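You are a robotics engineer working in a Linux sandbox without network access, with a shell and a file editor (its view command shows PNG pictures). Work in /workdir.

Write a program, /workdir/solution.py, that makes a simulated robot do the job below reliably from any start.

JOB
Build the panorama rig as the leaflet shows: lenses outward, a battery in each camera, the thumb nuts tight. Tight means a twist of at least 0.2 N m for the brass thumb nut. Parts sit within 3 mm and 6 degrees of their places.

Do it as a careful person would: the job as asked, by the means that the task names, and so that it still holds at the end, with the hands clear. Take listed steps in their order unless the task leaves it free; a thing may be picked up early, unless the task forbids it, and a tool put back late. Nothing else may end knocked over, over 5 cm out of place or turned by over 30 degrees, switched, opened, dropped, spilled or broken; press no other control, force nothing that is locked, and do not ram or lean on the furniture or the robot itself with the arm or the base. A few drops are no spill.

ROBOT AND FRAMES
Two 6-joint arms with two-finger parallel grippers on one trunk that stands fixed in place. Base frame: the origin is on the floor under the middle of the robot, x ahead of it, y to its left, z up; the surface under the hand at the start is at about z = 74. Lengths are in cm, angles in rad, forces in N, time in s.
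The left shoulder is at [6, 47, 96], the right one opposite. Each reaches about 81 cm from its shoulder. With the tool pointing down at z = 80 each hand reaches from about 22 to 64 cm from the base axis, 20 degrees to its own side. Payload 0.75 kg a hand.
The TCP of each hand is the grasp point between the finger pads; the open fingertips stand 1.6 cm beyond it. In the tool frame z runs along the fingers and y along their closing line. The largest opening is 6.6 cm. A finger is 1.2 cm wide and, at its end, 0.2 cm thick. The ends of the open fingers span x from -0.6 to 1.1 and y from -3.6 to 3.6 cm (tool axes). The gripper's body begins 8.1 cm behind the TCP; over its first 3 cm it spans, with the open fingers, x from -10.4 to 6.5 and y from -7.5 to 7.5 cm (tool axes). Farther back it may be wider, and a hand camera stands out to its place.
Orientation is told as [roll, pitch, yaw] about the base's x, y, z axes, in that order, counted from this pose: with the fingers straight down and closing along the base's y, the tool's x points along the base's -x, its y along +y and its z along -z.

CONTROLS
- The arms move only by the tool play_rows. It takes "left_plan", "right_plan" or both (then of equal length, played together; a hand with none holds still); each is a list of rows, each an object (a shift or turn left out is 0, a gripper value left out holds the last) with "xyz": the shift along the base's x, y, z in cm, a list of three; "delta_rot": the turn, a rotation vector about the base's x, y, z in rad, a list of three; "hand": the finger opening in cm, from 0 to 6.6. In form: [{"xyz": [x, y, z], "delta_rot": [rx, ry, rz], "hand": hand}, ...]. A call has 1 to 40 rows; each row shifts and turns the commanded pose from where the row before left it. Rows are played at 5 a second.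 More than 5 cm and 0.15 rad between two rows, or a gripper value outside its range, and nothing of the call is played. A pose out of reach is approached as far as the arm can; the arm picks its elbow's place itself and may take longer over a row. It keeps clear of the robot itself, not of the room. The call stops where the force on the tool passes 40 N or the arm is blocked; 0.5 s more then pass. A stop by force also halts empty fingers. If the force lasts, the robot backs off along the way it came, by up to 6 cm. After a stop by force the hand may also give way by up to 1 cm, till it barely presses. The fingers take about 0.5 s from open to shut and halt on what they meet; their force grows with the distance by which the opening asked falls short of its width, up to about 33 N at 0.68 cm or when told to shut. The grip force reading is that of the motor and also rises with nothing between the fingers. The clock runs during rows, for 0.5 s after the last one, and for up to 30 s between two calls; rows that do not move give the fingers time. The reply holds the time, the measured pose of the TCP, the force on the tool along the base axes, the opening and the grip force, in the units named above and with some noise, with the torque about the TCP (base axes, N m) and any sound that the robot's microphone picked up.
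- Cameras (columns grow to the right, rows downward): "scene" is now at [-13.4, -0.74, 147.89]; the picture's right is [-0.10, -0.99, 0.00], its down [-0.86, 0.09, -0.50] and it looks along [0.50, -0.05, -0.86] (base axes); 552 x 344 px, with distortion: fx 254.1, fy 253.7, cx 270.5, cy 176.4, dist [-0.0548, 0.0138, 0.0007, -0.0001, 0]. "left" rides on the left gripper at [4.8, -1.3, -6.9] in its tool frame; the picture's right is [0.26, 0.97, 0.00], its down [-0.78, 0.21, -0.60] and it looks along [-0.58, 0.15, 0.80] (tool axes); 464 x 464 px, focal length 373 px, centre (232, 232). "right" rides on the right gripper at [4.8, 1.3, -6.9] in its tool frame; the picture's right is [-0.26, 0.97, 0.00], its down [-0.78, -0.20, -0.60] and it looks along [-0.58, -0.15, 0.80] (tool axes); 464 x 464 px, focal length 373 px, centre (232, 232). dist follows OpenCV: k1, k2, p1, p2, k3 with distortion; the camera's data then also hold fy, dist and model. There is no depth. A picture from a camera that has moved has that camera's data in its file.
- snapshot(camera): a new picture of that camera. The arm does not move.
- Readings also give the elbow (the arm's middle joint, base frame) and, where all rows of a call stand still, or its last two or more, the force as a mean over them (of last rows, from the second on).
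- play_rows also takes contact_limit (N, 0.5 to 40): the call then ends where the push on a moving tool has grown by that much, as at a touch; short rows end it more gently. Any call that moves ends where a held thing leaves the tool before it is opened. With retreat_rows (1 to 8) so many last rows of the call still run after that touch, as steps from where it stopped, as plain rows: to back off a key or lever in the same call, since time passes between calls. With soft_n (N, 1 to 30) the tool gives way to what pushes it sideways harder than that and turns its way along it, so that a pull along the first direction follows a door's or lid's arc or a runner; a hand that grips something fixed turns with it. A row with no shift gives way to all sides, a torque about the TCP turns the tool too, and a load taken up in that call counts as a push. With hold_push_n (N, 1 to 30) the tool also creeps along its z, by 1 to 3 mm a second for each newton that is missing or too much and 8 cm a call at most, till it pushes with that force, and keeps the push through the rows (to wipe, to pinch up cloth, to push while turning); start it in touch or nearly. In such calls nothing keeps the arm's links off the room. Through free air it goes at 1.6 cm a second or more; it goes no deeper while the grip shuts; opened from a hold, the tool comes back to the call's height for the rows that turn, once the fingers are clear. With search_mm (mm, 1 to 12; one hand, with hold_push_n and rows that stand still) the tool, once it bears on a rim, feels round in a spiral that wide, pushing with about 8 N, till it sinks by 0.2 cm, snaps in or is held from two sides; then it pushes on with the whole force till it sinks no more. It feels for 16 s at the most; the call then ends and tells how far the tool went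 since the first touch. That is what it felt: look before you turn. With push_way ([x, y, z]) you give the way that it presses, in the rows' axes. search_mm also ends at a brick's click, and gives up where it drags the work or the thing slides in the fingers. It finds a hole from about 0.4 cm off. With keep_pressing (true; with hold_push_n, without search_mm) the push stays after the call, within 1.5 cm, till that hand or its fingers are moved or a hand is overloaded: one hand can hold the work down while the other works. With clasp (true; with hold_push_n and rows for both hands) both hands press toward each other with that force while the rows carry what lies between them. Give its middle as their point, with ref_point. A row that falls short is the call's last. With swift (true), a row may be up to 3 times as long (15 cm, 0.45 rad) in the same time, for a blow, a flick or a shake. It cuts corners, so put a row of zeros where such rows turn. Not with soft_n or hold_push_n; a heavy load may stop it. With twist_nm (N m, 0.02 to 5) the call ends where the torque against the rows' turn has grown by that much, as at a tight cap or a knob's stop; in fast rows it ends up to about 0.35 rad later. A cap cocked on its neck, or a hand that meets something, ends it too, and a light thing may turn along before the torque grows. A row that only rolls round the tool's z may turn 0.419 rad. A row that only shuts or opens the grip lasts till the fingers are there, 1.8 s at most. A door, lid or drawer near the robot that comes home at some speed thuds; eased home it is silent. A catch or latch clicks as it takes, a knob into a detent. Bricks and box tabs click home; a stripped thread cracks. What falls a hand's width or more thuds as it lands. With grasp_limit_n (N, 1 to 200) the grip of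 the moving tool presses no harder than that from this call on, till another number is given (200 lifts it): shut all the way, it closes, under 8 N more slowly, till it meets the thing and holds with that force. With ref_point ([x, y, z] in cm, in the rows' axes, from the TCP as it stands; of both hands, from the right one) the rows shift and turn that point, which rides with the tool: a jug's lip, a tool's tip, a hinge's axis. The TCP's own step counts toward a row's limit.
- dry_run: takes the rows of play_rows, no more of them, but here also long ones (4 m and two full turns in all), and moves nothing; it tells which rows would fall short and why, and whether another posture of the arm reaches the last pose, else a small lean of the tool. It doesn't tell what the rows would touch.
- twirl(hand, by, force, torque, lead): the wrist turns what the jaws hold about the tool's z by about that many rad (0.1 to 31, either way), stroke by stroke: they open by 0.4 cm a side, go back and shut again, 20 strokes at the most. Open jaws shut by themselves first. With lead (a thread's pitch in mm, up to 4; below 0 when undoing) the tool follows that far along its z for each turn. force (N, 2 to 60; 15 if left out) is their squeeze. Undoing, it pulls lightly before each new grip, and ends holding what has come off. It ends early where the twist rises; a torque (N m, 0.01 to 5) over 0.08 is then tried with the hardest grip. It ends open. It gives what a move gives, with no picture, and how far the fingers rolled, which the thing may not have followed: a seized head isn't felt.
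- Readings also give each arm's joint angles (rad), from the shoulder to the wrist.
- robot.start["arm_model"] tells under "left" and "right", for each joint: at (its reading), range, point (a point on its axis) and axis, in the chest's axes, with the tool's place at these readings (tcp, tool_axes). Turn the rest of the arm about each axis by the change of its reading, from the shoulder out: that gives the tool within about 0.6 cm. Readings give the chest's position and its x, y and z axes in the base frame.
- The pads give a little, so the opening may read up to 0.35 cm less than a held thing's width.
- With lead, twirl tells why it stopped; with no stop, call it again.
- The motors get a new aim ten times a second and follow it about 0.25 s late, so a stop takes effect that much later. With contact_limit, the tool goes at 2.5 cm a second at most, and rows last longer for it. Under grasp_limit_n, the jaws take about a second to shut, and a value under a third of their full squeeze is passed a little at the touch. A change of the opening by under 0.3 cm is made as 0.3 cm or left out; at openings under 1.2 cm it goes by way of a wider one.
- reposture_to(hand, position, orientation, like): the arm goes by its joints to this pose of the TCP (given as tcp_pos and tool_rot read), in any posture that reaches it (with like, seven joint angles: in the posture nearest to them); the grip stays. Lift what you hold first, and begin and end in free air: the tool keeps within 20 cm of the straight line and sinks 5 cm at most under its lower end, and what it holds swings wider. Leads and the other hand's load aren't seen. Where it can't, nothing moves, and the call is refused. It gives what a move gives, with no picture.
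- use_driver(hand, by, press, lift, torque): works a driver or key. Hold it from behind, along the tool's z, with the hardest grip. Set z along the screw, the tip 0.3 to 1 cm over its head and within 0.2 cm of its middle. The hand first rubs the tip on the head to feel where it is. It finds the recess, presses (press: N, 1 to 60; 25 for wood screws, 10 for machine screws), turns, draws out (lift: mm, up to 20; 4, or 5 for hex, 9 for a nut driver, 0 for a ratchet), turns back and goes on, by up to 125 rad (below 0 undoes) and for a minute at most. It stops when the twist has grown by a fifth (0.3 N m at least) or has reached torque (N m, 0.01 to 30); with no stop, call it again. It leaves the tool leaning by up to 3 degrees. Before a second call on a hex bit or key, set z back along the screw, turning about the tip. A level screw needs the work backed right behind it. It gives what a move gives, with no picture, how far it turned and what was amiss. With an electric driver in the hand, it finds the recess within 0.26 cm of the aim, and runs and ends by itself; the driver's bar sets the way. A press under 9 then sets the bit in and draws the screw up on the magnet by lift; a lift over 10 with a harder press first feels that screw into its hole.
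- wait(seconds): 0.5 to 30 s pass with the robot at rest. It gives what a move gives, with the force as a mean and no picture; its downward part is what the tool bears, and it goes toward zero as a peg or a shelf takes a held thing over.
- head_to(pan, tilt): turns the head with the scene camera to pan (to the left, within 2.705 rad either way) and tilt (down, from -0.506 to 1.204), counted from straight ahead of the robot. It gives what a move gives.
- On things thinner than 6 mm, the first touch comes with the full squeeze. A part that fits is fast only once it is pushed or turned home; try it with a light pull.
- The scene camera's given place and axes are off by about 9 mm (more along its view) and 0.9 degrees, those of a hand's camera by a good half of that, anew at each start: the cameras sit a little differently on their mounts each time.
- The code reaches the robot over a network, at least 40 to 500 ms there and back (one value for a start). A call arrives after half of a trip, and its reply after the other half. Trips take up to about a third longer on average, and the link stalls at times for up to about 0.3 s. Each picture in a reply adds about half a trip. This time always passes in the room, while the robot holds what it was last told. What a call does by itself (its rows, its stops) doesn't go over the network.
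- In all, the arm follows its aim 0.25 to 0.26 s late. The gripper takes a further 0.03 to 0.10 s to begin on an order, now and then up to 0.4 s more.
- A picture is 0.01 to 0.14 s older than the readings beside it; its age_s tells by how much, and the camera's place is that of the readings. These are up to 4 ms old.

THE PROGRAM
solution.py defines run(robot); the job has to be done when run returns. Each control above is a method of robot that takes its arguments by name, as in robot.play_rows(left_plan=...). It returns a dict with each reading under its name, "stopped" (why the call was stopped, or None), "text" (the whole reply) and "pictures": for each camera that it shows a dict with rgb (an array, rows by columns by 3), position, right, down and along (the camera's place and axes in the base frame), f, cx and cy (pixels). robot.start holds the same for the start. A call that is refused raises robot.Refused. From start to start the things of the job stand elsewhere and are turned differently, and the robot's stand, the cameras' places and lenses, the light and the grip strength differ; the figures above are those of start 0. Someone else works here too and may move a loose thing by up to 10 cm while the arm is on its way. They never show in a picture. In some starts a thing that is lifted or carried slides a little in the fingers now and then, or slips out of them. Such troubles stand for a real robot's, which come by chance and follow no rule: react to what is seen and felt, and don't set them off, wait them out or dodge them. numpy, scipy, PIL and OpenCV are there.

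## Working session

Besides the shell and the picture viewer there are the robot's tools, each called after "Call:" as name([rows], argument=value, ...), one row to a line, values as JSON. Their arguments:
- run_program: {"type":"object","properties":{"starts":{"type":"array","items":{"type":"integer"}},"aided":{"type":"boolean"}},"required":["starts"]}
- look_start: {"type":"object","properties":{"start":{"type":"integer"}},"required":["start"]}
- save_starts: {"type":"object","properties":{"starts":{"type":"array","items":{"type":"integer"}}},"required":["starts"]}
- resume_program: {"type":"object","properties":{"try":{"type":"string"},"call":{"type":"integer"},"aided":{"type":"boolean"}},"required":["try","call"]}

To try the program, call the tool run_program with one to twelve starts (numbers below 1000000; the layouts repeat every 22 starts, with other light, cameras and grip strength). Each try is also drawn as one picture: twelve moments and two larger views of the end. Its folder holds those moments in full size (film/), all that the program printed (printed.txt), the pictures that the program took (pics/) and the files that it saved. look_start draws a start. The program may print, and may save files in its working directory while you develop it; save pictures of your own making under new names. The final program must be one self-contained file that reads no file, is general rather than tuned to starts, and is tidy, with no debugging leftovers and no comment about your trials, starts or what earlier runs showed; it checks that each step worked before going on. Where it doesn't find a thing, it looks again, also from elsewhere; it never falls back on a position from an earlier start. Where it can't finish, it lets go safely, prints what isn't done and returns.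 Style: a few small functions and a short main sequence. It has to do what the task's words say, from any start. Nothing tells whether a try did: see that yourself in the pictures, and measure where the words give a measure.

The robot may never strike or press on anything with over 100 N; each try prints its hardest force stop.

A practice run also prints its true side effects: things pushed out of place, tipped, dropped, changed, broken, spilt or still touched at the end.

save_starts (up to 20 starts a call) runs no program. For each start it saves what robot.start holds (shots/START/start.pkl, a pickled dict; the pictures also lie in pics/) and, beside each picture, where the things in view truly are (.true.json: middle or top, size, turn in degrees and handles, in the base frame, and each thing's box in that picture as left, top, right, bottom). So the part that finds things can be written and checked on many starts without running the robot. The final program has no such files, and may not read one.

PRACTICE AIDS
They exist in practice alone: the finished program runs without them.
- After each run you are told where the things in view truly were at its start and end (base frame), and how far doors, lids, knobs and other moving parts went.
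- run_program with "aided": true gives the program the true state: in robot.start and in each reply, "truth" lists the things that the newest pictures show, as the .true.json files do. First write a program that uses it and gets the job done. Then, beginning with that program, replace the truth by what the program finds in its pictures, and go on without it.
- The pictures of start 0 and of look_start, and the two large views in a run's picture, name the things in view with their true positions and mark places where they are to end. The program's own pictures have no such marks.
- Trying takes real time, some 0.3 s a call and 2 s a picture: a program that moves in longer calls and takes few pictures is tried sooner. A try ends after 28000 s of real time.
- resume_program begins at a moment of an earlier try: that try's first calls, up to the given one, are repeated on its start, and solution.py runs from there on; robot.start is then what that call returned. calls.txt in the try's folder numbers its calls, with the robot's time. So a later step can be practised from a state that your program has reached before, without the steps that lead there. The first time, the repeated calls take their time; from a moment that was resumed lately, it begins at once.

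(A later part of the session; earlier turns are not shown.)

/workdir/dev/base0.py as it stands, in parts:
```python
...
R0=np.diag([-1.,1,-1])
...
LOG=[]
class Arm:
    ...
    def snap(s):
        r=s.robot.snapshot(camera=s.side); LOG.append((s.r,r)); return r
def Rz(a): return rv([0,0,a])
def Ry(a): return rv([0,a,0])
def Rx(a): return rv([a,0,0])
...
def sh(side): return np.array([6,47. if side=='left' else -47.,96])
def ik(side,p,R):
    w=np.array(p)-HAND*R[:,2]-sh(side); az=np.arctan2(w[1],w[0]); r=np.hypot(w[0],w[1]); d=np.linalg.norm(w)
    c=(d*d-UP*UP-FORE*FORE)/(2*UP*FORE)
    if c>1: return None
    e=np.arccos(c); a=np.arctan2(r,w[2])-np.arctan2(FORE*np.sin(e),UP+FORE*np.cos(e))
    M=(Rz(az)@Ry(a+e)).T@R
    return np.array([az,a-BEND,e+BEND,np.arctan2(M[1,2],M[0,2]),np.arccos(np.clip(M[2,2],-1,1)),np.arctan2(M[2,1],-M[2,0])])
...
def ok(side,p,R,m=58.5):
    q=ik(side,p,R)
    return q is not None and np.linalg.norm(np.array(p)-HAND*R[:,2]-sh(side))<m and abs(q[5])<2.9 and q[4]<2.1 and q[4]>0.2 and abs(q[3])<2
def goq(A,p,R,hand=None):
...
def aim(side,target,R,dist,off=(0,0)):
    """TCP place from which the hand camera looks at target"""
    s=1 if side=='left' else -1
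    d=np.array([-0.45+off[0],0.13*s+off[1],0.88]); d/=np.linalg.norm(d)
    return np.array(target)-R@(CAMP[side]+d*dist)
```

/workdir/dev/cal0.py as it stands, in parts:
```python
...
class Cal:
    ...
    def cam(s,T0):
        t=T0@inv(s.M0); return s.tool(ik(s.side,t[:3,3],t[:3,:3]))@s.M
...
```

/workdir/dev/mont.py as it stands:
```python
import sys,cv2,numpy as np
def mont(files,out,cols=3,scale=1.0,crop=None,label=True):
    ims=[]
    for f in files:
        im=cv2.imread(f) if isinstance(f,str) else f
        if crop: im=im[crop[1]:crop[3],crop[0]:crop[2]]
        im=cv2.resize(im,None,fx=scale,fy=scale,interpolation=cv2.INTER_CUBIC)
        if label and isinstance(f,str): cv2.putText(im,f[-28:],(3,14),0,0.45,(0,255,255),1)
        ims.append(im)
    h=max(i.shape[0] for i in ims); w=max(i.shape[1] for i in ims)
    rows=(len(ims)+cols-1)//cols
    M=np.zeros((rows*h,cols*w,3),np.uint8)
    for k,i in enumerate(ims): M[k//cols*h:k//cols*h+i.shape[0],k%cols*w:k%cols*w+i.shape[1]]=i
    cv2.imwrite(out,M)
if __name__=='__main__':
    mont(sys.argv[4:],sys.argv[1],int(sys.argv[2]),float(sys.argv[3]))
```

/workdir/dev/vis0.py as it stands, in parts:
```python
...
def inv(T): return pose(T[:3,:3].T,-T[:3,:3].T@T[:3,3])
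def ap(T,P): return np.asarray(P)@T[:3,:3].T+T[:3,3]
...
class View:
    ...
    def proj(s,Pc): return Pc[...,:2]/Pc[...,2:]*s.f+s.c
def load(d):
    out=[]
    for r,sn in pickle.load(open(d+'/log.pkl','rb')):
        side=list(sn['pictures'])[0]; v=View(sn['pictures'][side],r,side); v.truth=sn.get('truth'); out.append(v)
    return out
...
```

View /workdir/view/a.png

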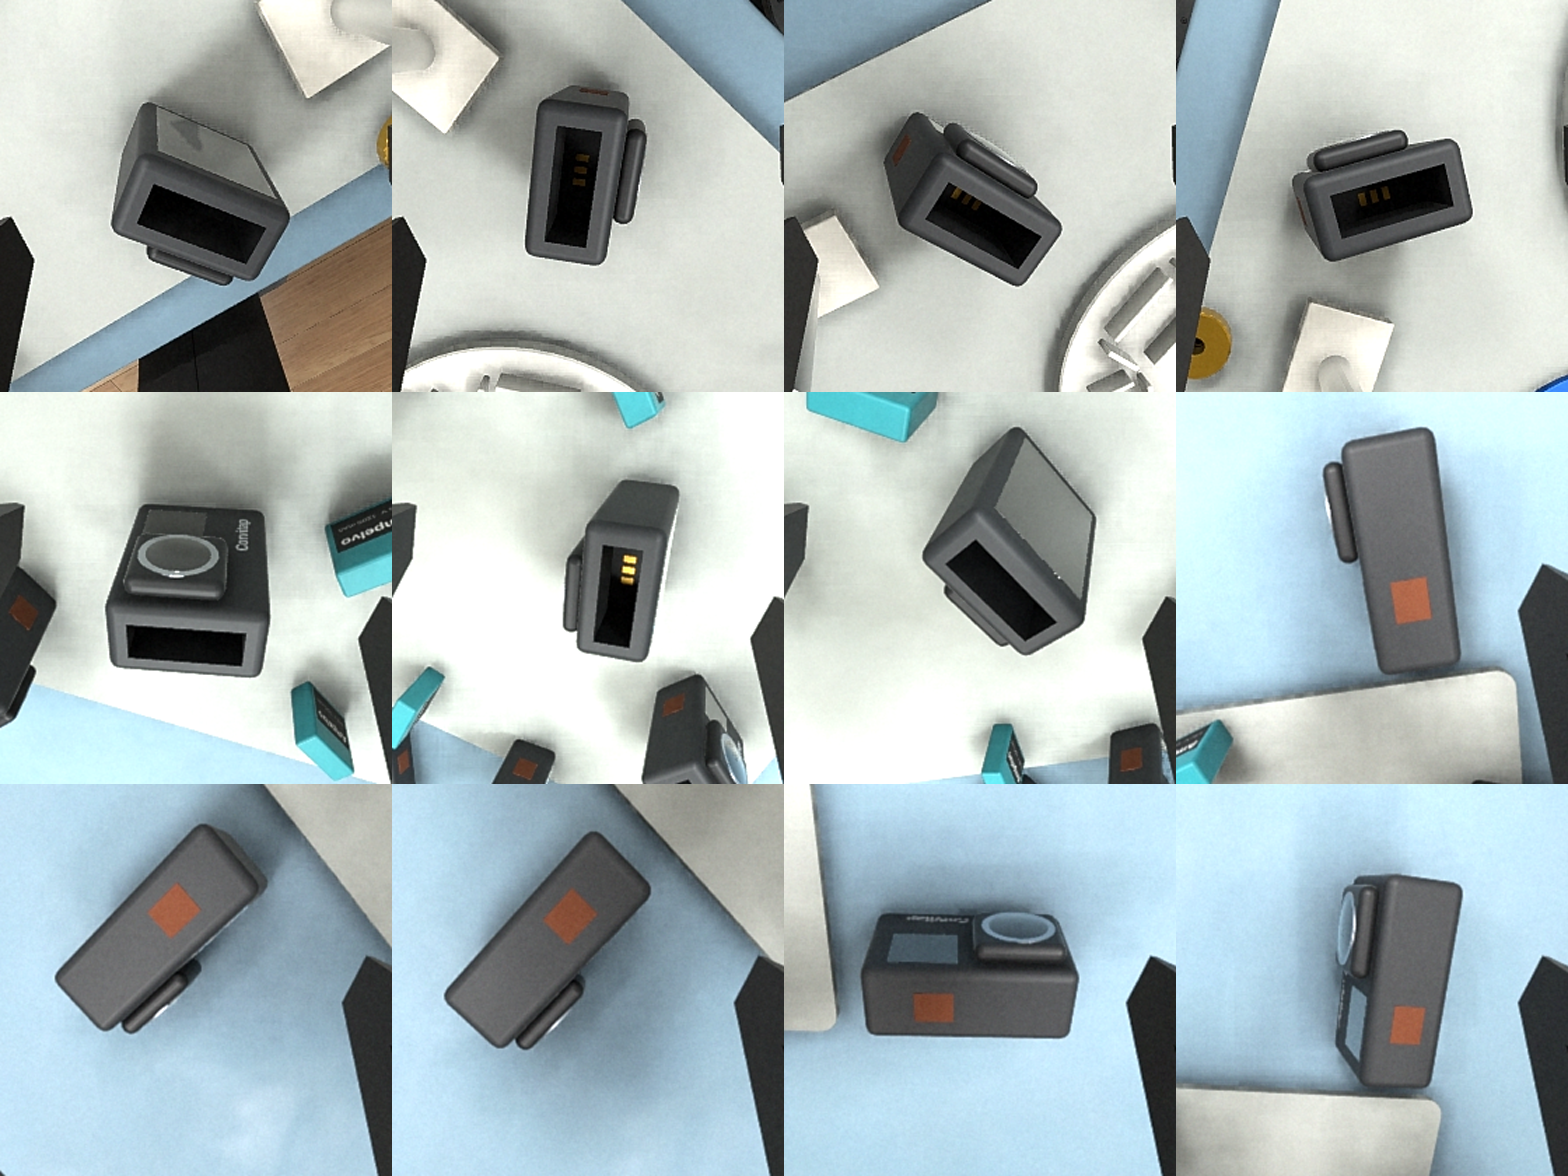

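View /workdir/view/b.png

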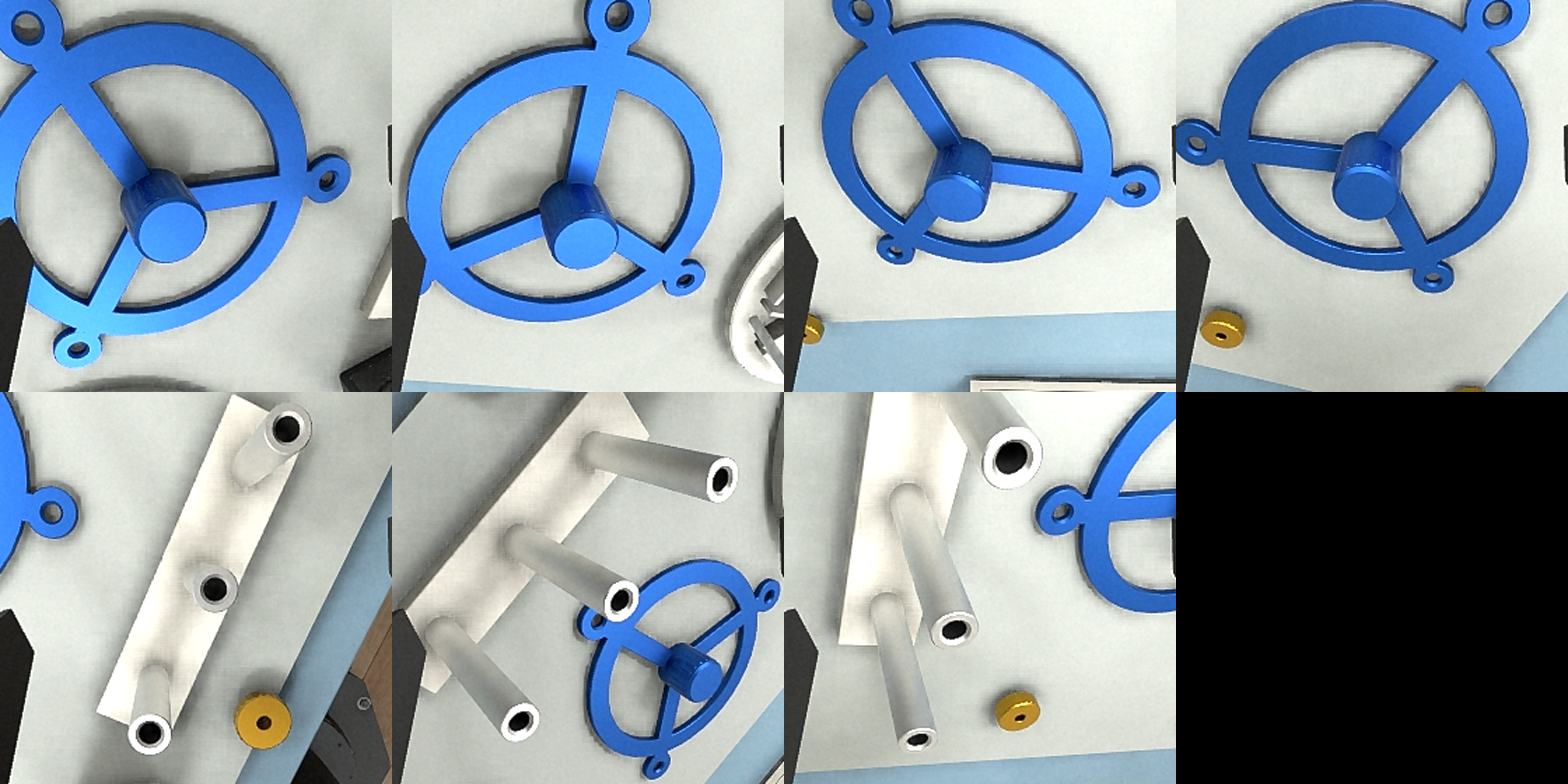

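```bash
cd /workdir; cat >> dev/base0.py <<'E'
def lowest(p,R):
    pts=[(-10.4,y,z) for y in(-2.5,2.5) for z in(-8.1,-12)]+[(x,y,-7.3) for x in(-2.5,2.5) for y in(-7.6,7.6)]+[(6.5,0,-6.9)]
    return min((p+R@np.array(q))[2] for q in pts),min((p+R@np.array([0,y,1.6]))[2] for y in(-3.6,3.6))
def lift(A,z):
    p=np.array([*A.cp[:2],max(A.cp[2],z)])
    while not ok(A.side,p,A.cR,59.5): p[:2]+=0.5*(sh(A.side)-p)[:2]/np.linalg.norm((sh(A.side)-p)[:2])
    goq(A,p,A.cR)
def orbit(A,c,n,rng,zmin,dist=(13,19),tilt=.8,spin=2.6,zbody=86):
    az=np.arctan2(*(np.array(c)-sh(A.side))[1::-1]); poses=[]
    for _ in range(6000):
        Rm=Rz(az)@Ry(rng.uniform(-tilt,.5))@Rx(rng.uniform(-.5,.5))@Rz(rng.uniform(-spin,spin))@R0
        p=aim(A.side,c,Rm,rng.uniform(*dist)); a,b=lowest(p,Rm)
        if ok(A.side,p,Rm) and ok(A.side,p+[0,0,8],Rm) and a>zbody and b>zmin and p[0]<63: poses.append((ik(A.side,p,Rm)[5],p,Rm))
        if len(poses)==n: break
    poses.sort(key=lambda x:x[0])
    for _,p,Rm in poses:
        goq(A,p+[0,0,8],Rm); goq(A,p,Rm); A.snap(); LOG[-1][1]['aim']=c; goq(A,p+[0,0,8],Rm)
E
cat dev/base0.py - > solution.py <<'E'
def run(robot):
    rng=np.random.default_rng(1)
    L,R=Arm(robot,'left'),Arm(robot,'right')
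    x=robot.start['left_tcp_pos'][0]
    goq(L,[30,40,104],R0); goq(R,[30,-40,104],R0)
    try:
      if abs(x-33.94)<.1:
        orbit(R,(38.5,-41,75),8,rng,77,(11,15),zbody=85); goq(R,[30,-40,104],R0)
        orbit(L,(39.8,19.6,76.5),12,rng,80,(12,16),zbody=84); orbit(L,(65.3,13.7,76),4,rng,83,(17,22),1.0)
      else:
        orbit(L,(30.5,5,74.5),8,rng,78,(12,18),zbody=84); goq(L,[30,40,104],R0); orbit(R,(30,1,74.5),8,rng,77,(11,15),zbody=82)
    finally: pickle.dump(LOG,open('log.pkl','wb'))
E
```

```text
(no output)
```

Call:
run_program(starts=[0,13])

```text
start 0: the program ran to its end; ended at 219 s after 100 calls; force stops 0; side effects: none; picture: runs/008_start0/film.png
truly, at the start (base frame, cm): rig base middle [48.0, -7.0, 79.9], turned -90.0 degrees; rig camera middle [45.4, 22.1, 78.1], turned 17.0 degrees; teal battery middle [43.4, 10.4, 76.5], turned 116.0 degrees; rig camera middle [60.5, 22.6, 78.1], turned -173.0 degrees; teal battery middle [37.1, 28.7, 76.5], turned 150.0 degrees; rig camera middle [32.0, -15.6, 78.1], turned -147.0 degrees; teal battery middle [39.8, 19.6, 76.5], turned 48.0 degrees; rig camera middle [51.9, 28.9, 78.1], turned -124.0 degrees; teal battery middle [29.5, -1.9, 76.5], turned 156.0 degrees; rig camera middle [65.3, 13.7, 75.5], turned 113.0 degrees; teal battery middle [58.1, 15.3, 76.5], turned 169.0 degrees; rig camera middle [29.6, 2.9, 78.1], turned -173.0 degrees; teal battery middle [36.8, 5.7, 76.5], turned 126.0 degrees; blue top plate middle [47.0, -26.6, 76.2], turned -78.0 degrees; spacer tube middle [33.5, -23.0, 79.5], turned -90.0 degrees; spacer tube middle [33.5, -28.0, 79.5], turned -90.0 degrees
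truly, at the end (base frame, cm): rig base middle [48.0, -7.0, 79.9], turned -90.0 degrees; rig camera middle [45.3, 22.1, 78.1], turned 16.0 degrees; teal battery middle [43.4, 10.4, 76.5], turned 116.0 degrees; rig camera middle [60.5, 22.6, 78.1], turned -173.0 degrees; teal battery middle [37.1, 28.7, 76.5], turned 150.0 degrees; rig camera middle [32.0, -15.6, 78.1], turned -147.0 degrees; teal battery middle [39.8, 19.6, 76.5], turned 48.0 degrees; rig camera middle [51.9, 28.9, 78.1], turned -124.0 degrees; teal battery middle [29.5, -1.9, 76.5], turned 156.0 degrees; rig camera middle [65.3, 13.7, 75.5], turned 113.0 degrees; teal battery middle [58.1, 15.3, 76.5], turned 169.0 degrees; rig camera middle [29.6, 2.9, 78.1], turned -173.0 degrees; teal battery middle [36.8, 5.7, 76.5], turned 126.0 degrees; blue top plate middle [47.0, -26.6, 76.2], turned -78.0 degrees; spacer tube middle [33.5, -23.0, 79.5], turned -90.0 degrees; spacer tube middle [33.5, -28.0, 79.5], turned -90.0 degrees

start 13: the program ran to its end; ended at 158 s after 69 calls; force stops 0; side effects: none; picture: runs/008_start13/film.png
truly, at the start (base frame, cm): rig base middle [53.6, 0.3, 79.9], turned -91.0 degrees; rig camera middle [47.8, 32.5, 78.1], turned 129.0 degrees; teal battery middle [34.3, 31.1, 76.5], turned -152.0 degrees; rig camera middle [31.6, 18.6, 77.3], turned 88.0 degrees; teal battery middle [46.0, 20.9, 76.5], turned 49.0 degrees; rig camera middle [63.1, 23.7, 78.1], turned -81.0 degrees; teal battery middle [63.7, 41.6, 76.1], turned -112.0 degrees; rig camera middle [58.0, 33.6, 78.1], turned 102.0 degrees; teal battery middle [30.4, 1.4, 74.5], turned 54.0 degrees; rig camera middle [65.2, 33.8, 78.1], turned -12.0 degrees; teal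 battery middle [50.0, 38.0, 76.5], turned 31.0 degrees; rig camera middle [56.3, 42.4, 77.7], turned -83.0 degrees; teal battery middle [31.2, 10.1, 74.5], turned -90.0 degrees; blue top plate middle [53.5, -22.5, 76.2], turned -71.0 degrees; spacer tube middle [38.7, -15.3, 79.5], turned -91.0 degrees; spacer tube middle [38.6, -20.3, 79.5], turned -91.0 degrees
truly, at the end (base frame, cm): rig base middle [53.6, 0.3, 79.9], turned -91.0 degrees; rig camera middle [47.8, 32.5, 78.1], turned 129.0 degrees; teal battery middle [34.3, 31.1, 76.5], turned -152.0 degrees; rig camera middle [31.6, 18.6, 77.3], turned 88.0 degrees; teal battery middle [46.0, 20.9, 76.5], turned 49.0 degrees; rig camera middle [63.1, 23.7, 78.1], turned -81.0 degrees; teal battery middle [63.7, 41.6, 76.1], turned -112.0 degrees; rig camera middle [58.0, 33.6, 78.1], turned 102.0 degrees; teal battery middle [30.4, 1.4, 74.5], turned 54.0 degrees; rig camera middle [65.2, 33.8, 78.1], turned -12.0 degrees; teal battery middle [50.0, 38.0, 76.5], turned 31.0 degrees; rig camera middle [56.3, 42.4, 77.7], turned -83.0 degrees; teal battery middle [31.2, 10.1, 74.5], turned -90.0 degrees; blue top plate middle [53.5, -22.5, 76.2], turned -71.0 degrees; spacer tube middle [38.7, -15.3, 79.5], turned -91.0 degrees; spacer tube middle [38.6, -20.3, 79.5], turned -91.0 degrees
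```

```bash
cd /workdir; python3 - <<'E'
import sys; sys.path.insert(0,'dev')
from mont import mont
import cv2,glob
G=lambda p:sorted(glob.glob(p))[1:]
R=G('runs/008_start0/pics/*right.png'); L=G('runs/008_start0/pics/*left.png'); L4=G('runs/008_start13/pics/*left.png');R4=G('runs/008_start13/pics/*right.png')
print(len(R),len(L),len(L4),len(R4))
g=lambda f:cv2.convertScaleAbs(cv2.imread(f)[70:270,132:332],alpha=1.4)
mont([g(f) for f in L[:12:2]+R4[:8]+R[:8:2]+L[-2:]],'view/a.png',5,1.6)
E
```

```text
8 16 8 8
```

View /workdir/view/a.png

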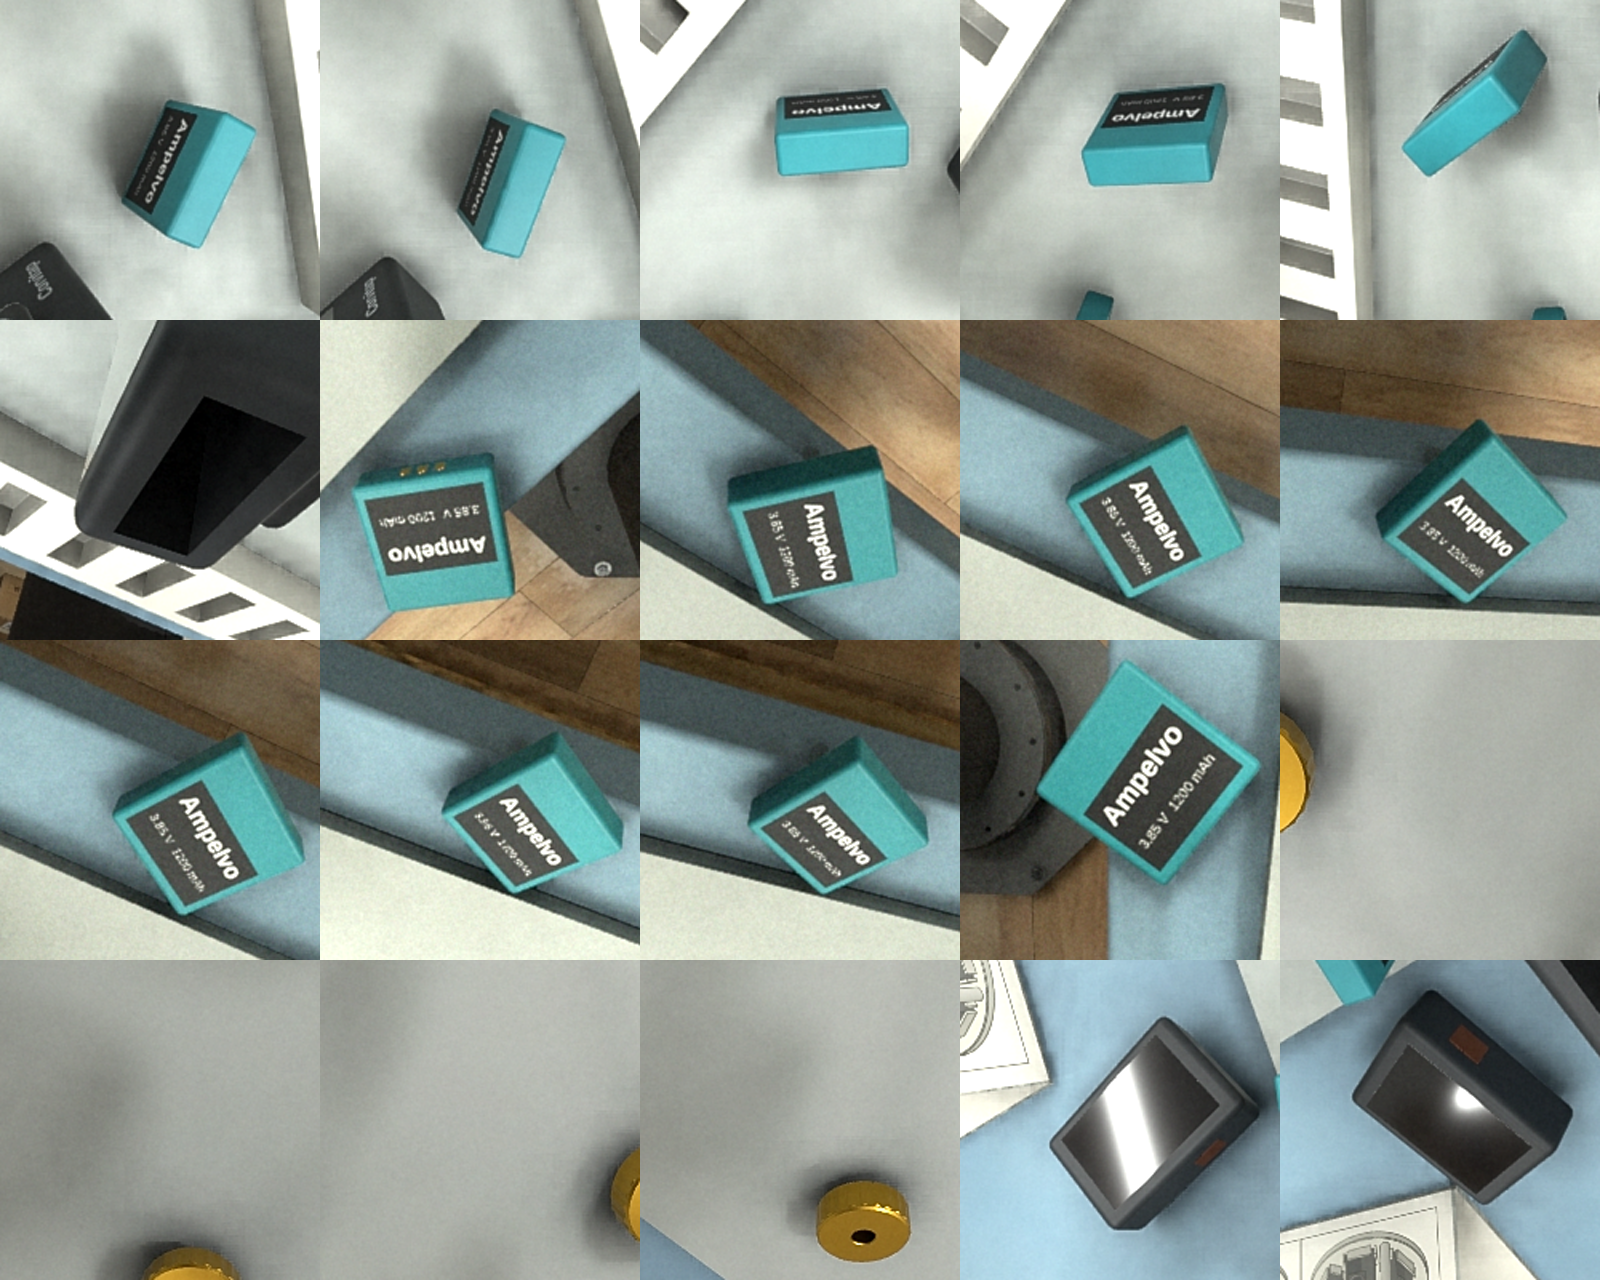

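```bash
cd /workdir; cat >> dev/cal0.py <<'E'
import json,glob
def views(d,start,side=None):
    C={s:Cal(start,s) for s in('left','right')}; out=[]
    for f in sorted(glob.glob(d+'/pics/*.json')):
        s=f.split('_')[-1][:-5]
        if s not in C or (side and s!=side): continue
        pic=json.load(open(f)); pic['rgb']=cv2.imread(f[:-5]+'.png')[...,::-1].copy()
        v=View(pic,{s+'_tool_rot':[0,0,0],s+'_tcp_pos':[0,0,0]},s); v.T=C[s].cam(v.T0); v.name=f; out.append(v)
    return out
E
cat > dev/m1.py <<'E'
from cal0 import *
V=sum([views('runs/%s_start0'%r,'0') for r in('004','006','007','008')],[])
V=V[:10]+V[10:90:2]+V[90:]
k=11; X,Y=np.meshgrid(np.arange(85,15,-1/k),np.arange(60,-70,-1/k),indexing='ij')
for z,name in((74.8,'a'),):
    P=np.stack([X,Y,X*0+z],-1).astype(np.float32); best=np.full(X.shape,-9.); im=np.zeros((*X.shape,3),np.uint8)
    for v in V:
        Pc=ap(inv(v.T),P); u=v.proj(Pc).astype(np.float32)
        m=(cv2.remap((~v.mask).astype(np.uint8),u,None,cv2.INTER_NEAREST)>0)&(Pc[...,2]>0)
        q=np.where(m,(v.T[2,3]-z)/np.linalg.norm(Pc,axis=-1),-9); b=q>best
        im[b]=cv2.remap(v.rgb[...,::-1],u,None,cv2.INTER_LINEAR)[b]; best=np.maximum(q,best)
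    for x in range(20,85,10): cv2.line(im,(0,(85-x)*k),(9999,(85-x)*k),(0,0,255),1); cv2.putText(im,str(x),(2,(85-x)*k),0,.5,(0,255,255))
    for y in range(-60,60,10): cv2.line(im,((60-y)*k,0),((60-y)*k,9999),(0,0,255),1); cv2.putText(im,str(y),((60-y)*k,12),0,.5,(0,255,255))
    cv2.imwrite('view/%s.png'%name,im)
E
python3 dev/m1.py
```

```text
(no output)
```

View /workdir/view/a.png

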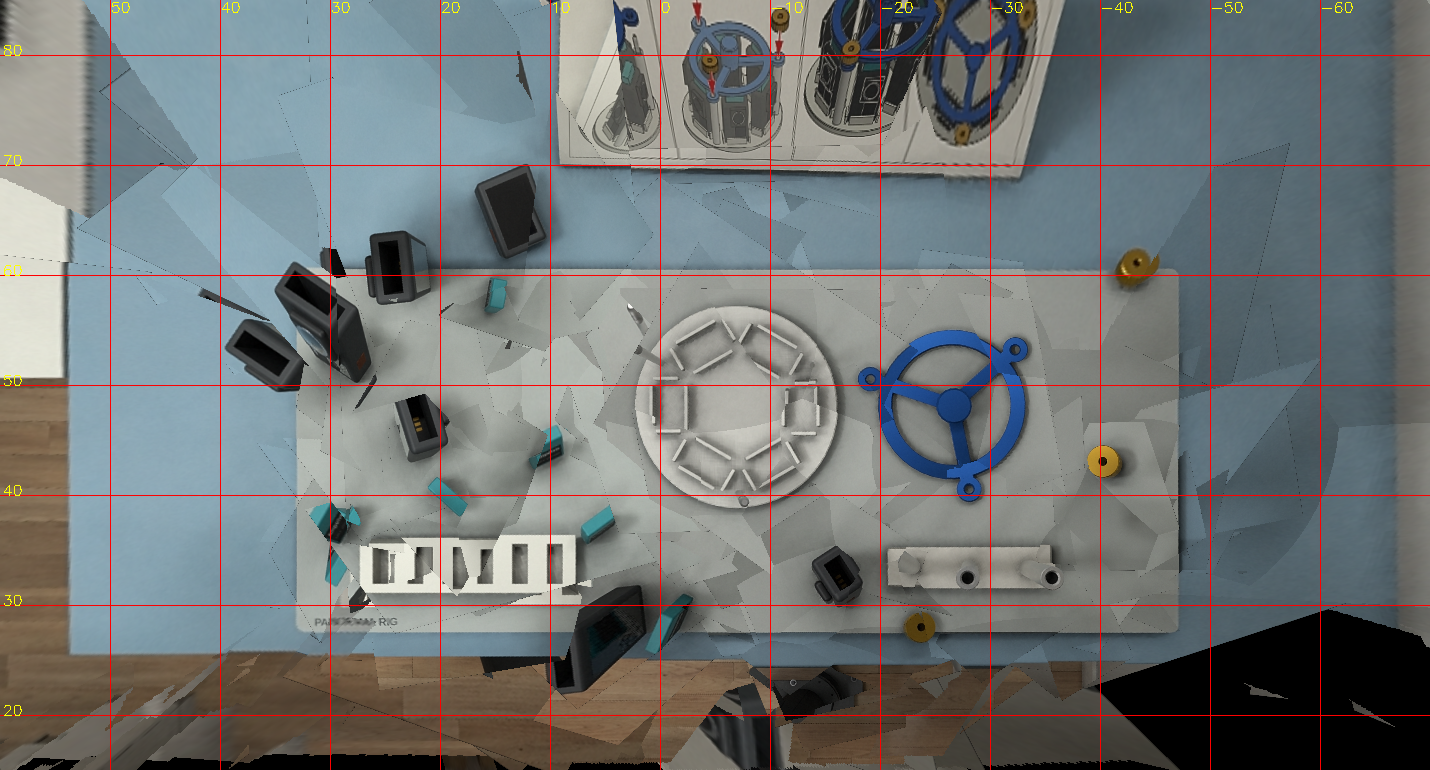

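```bash
cd /workdir && ls && ls dev runs && wc -l dev/*.py solution.py
```

```text
dev
pics
runs
shots
solution.py
start0
view
dev:
Gbase.pkl
b1.py
b2.py
b3.py
base0.py
c1.py
cal0.py
calib.pkl
g1.py
k1.py
k2.py
lay.py
m1.py
mont.py
vis0.py

runs:
002_start1
003_start0
004_start0
005_start0
006_start0
006_start15
006_start18
007_start0
007_start15
007_start4
008_start0
008_start13
   17 dev/b1.py
   11 dev/b2.py
   21 dev/b3.py
   80 dev/base0.py
   12 dev/c1.py
   32 dev/cal0.py
   14 dev/g1.py
   27 dev/k1.py
   25 dev/k2.py
    7 dev/lay.py
   14 dev/m1.py
   16 dev/mont.py
   99 dev/vis0.py
   92 solution.py
  467 total
```

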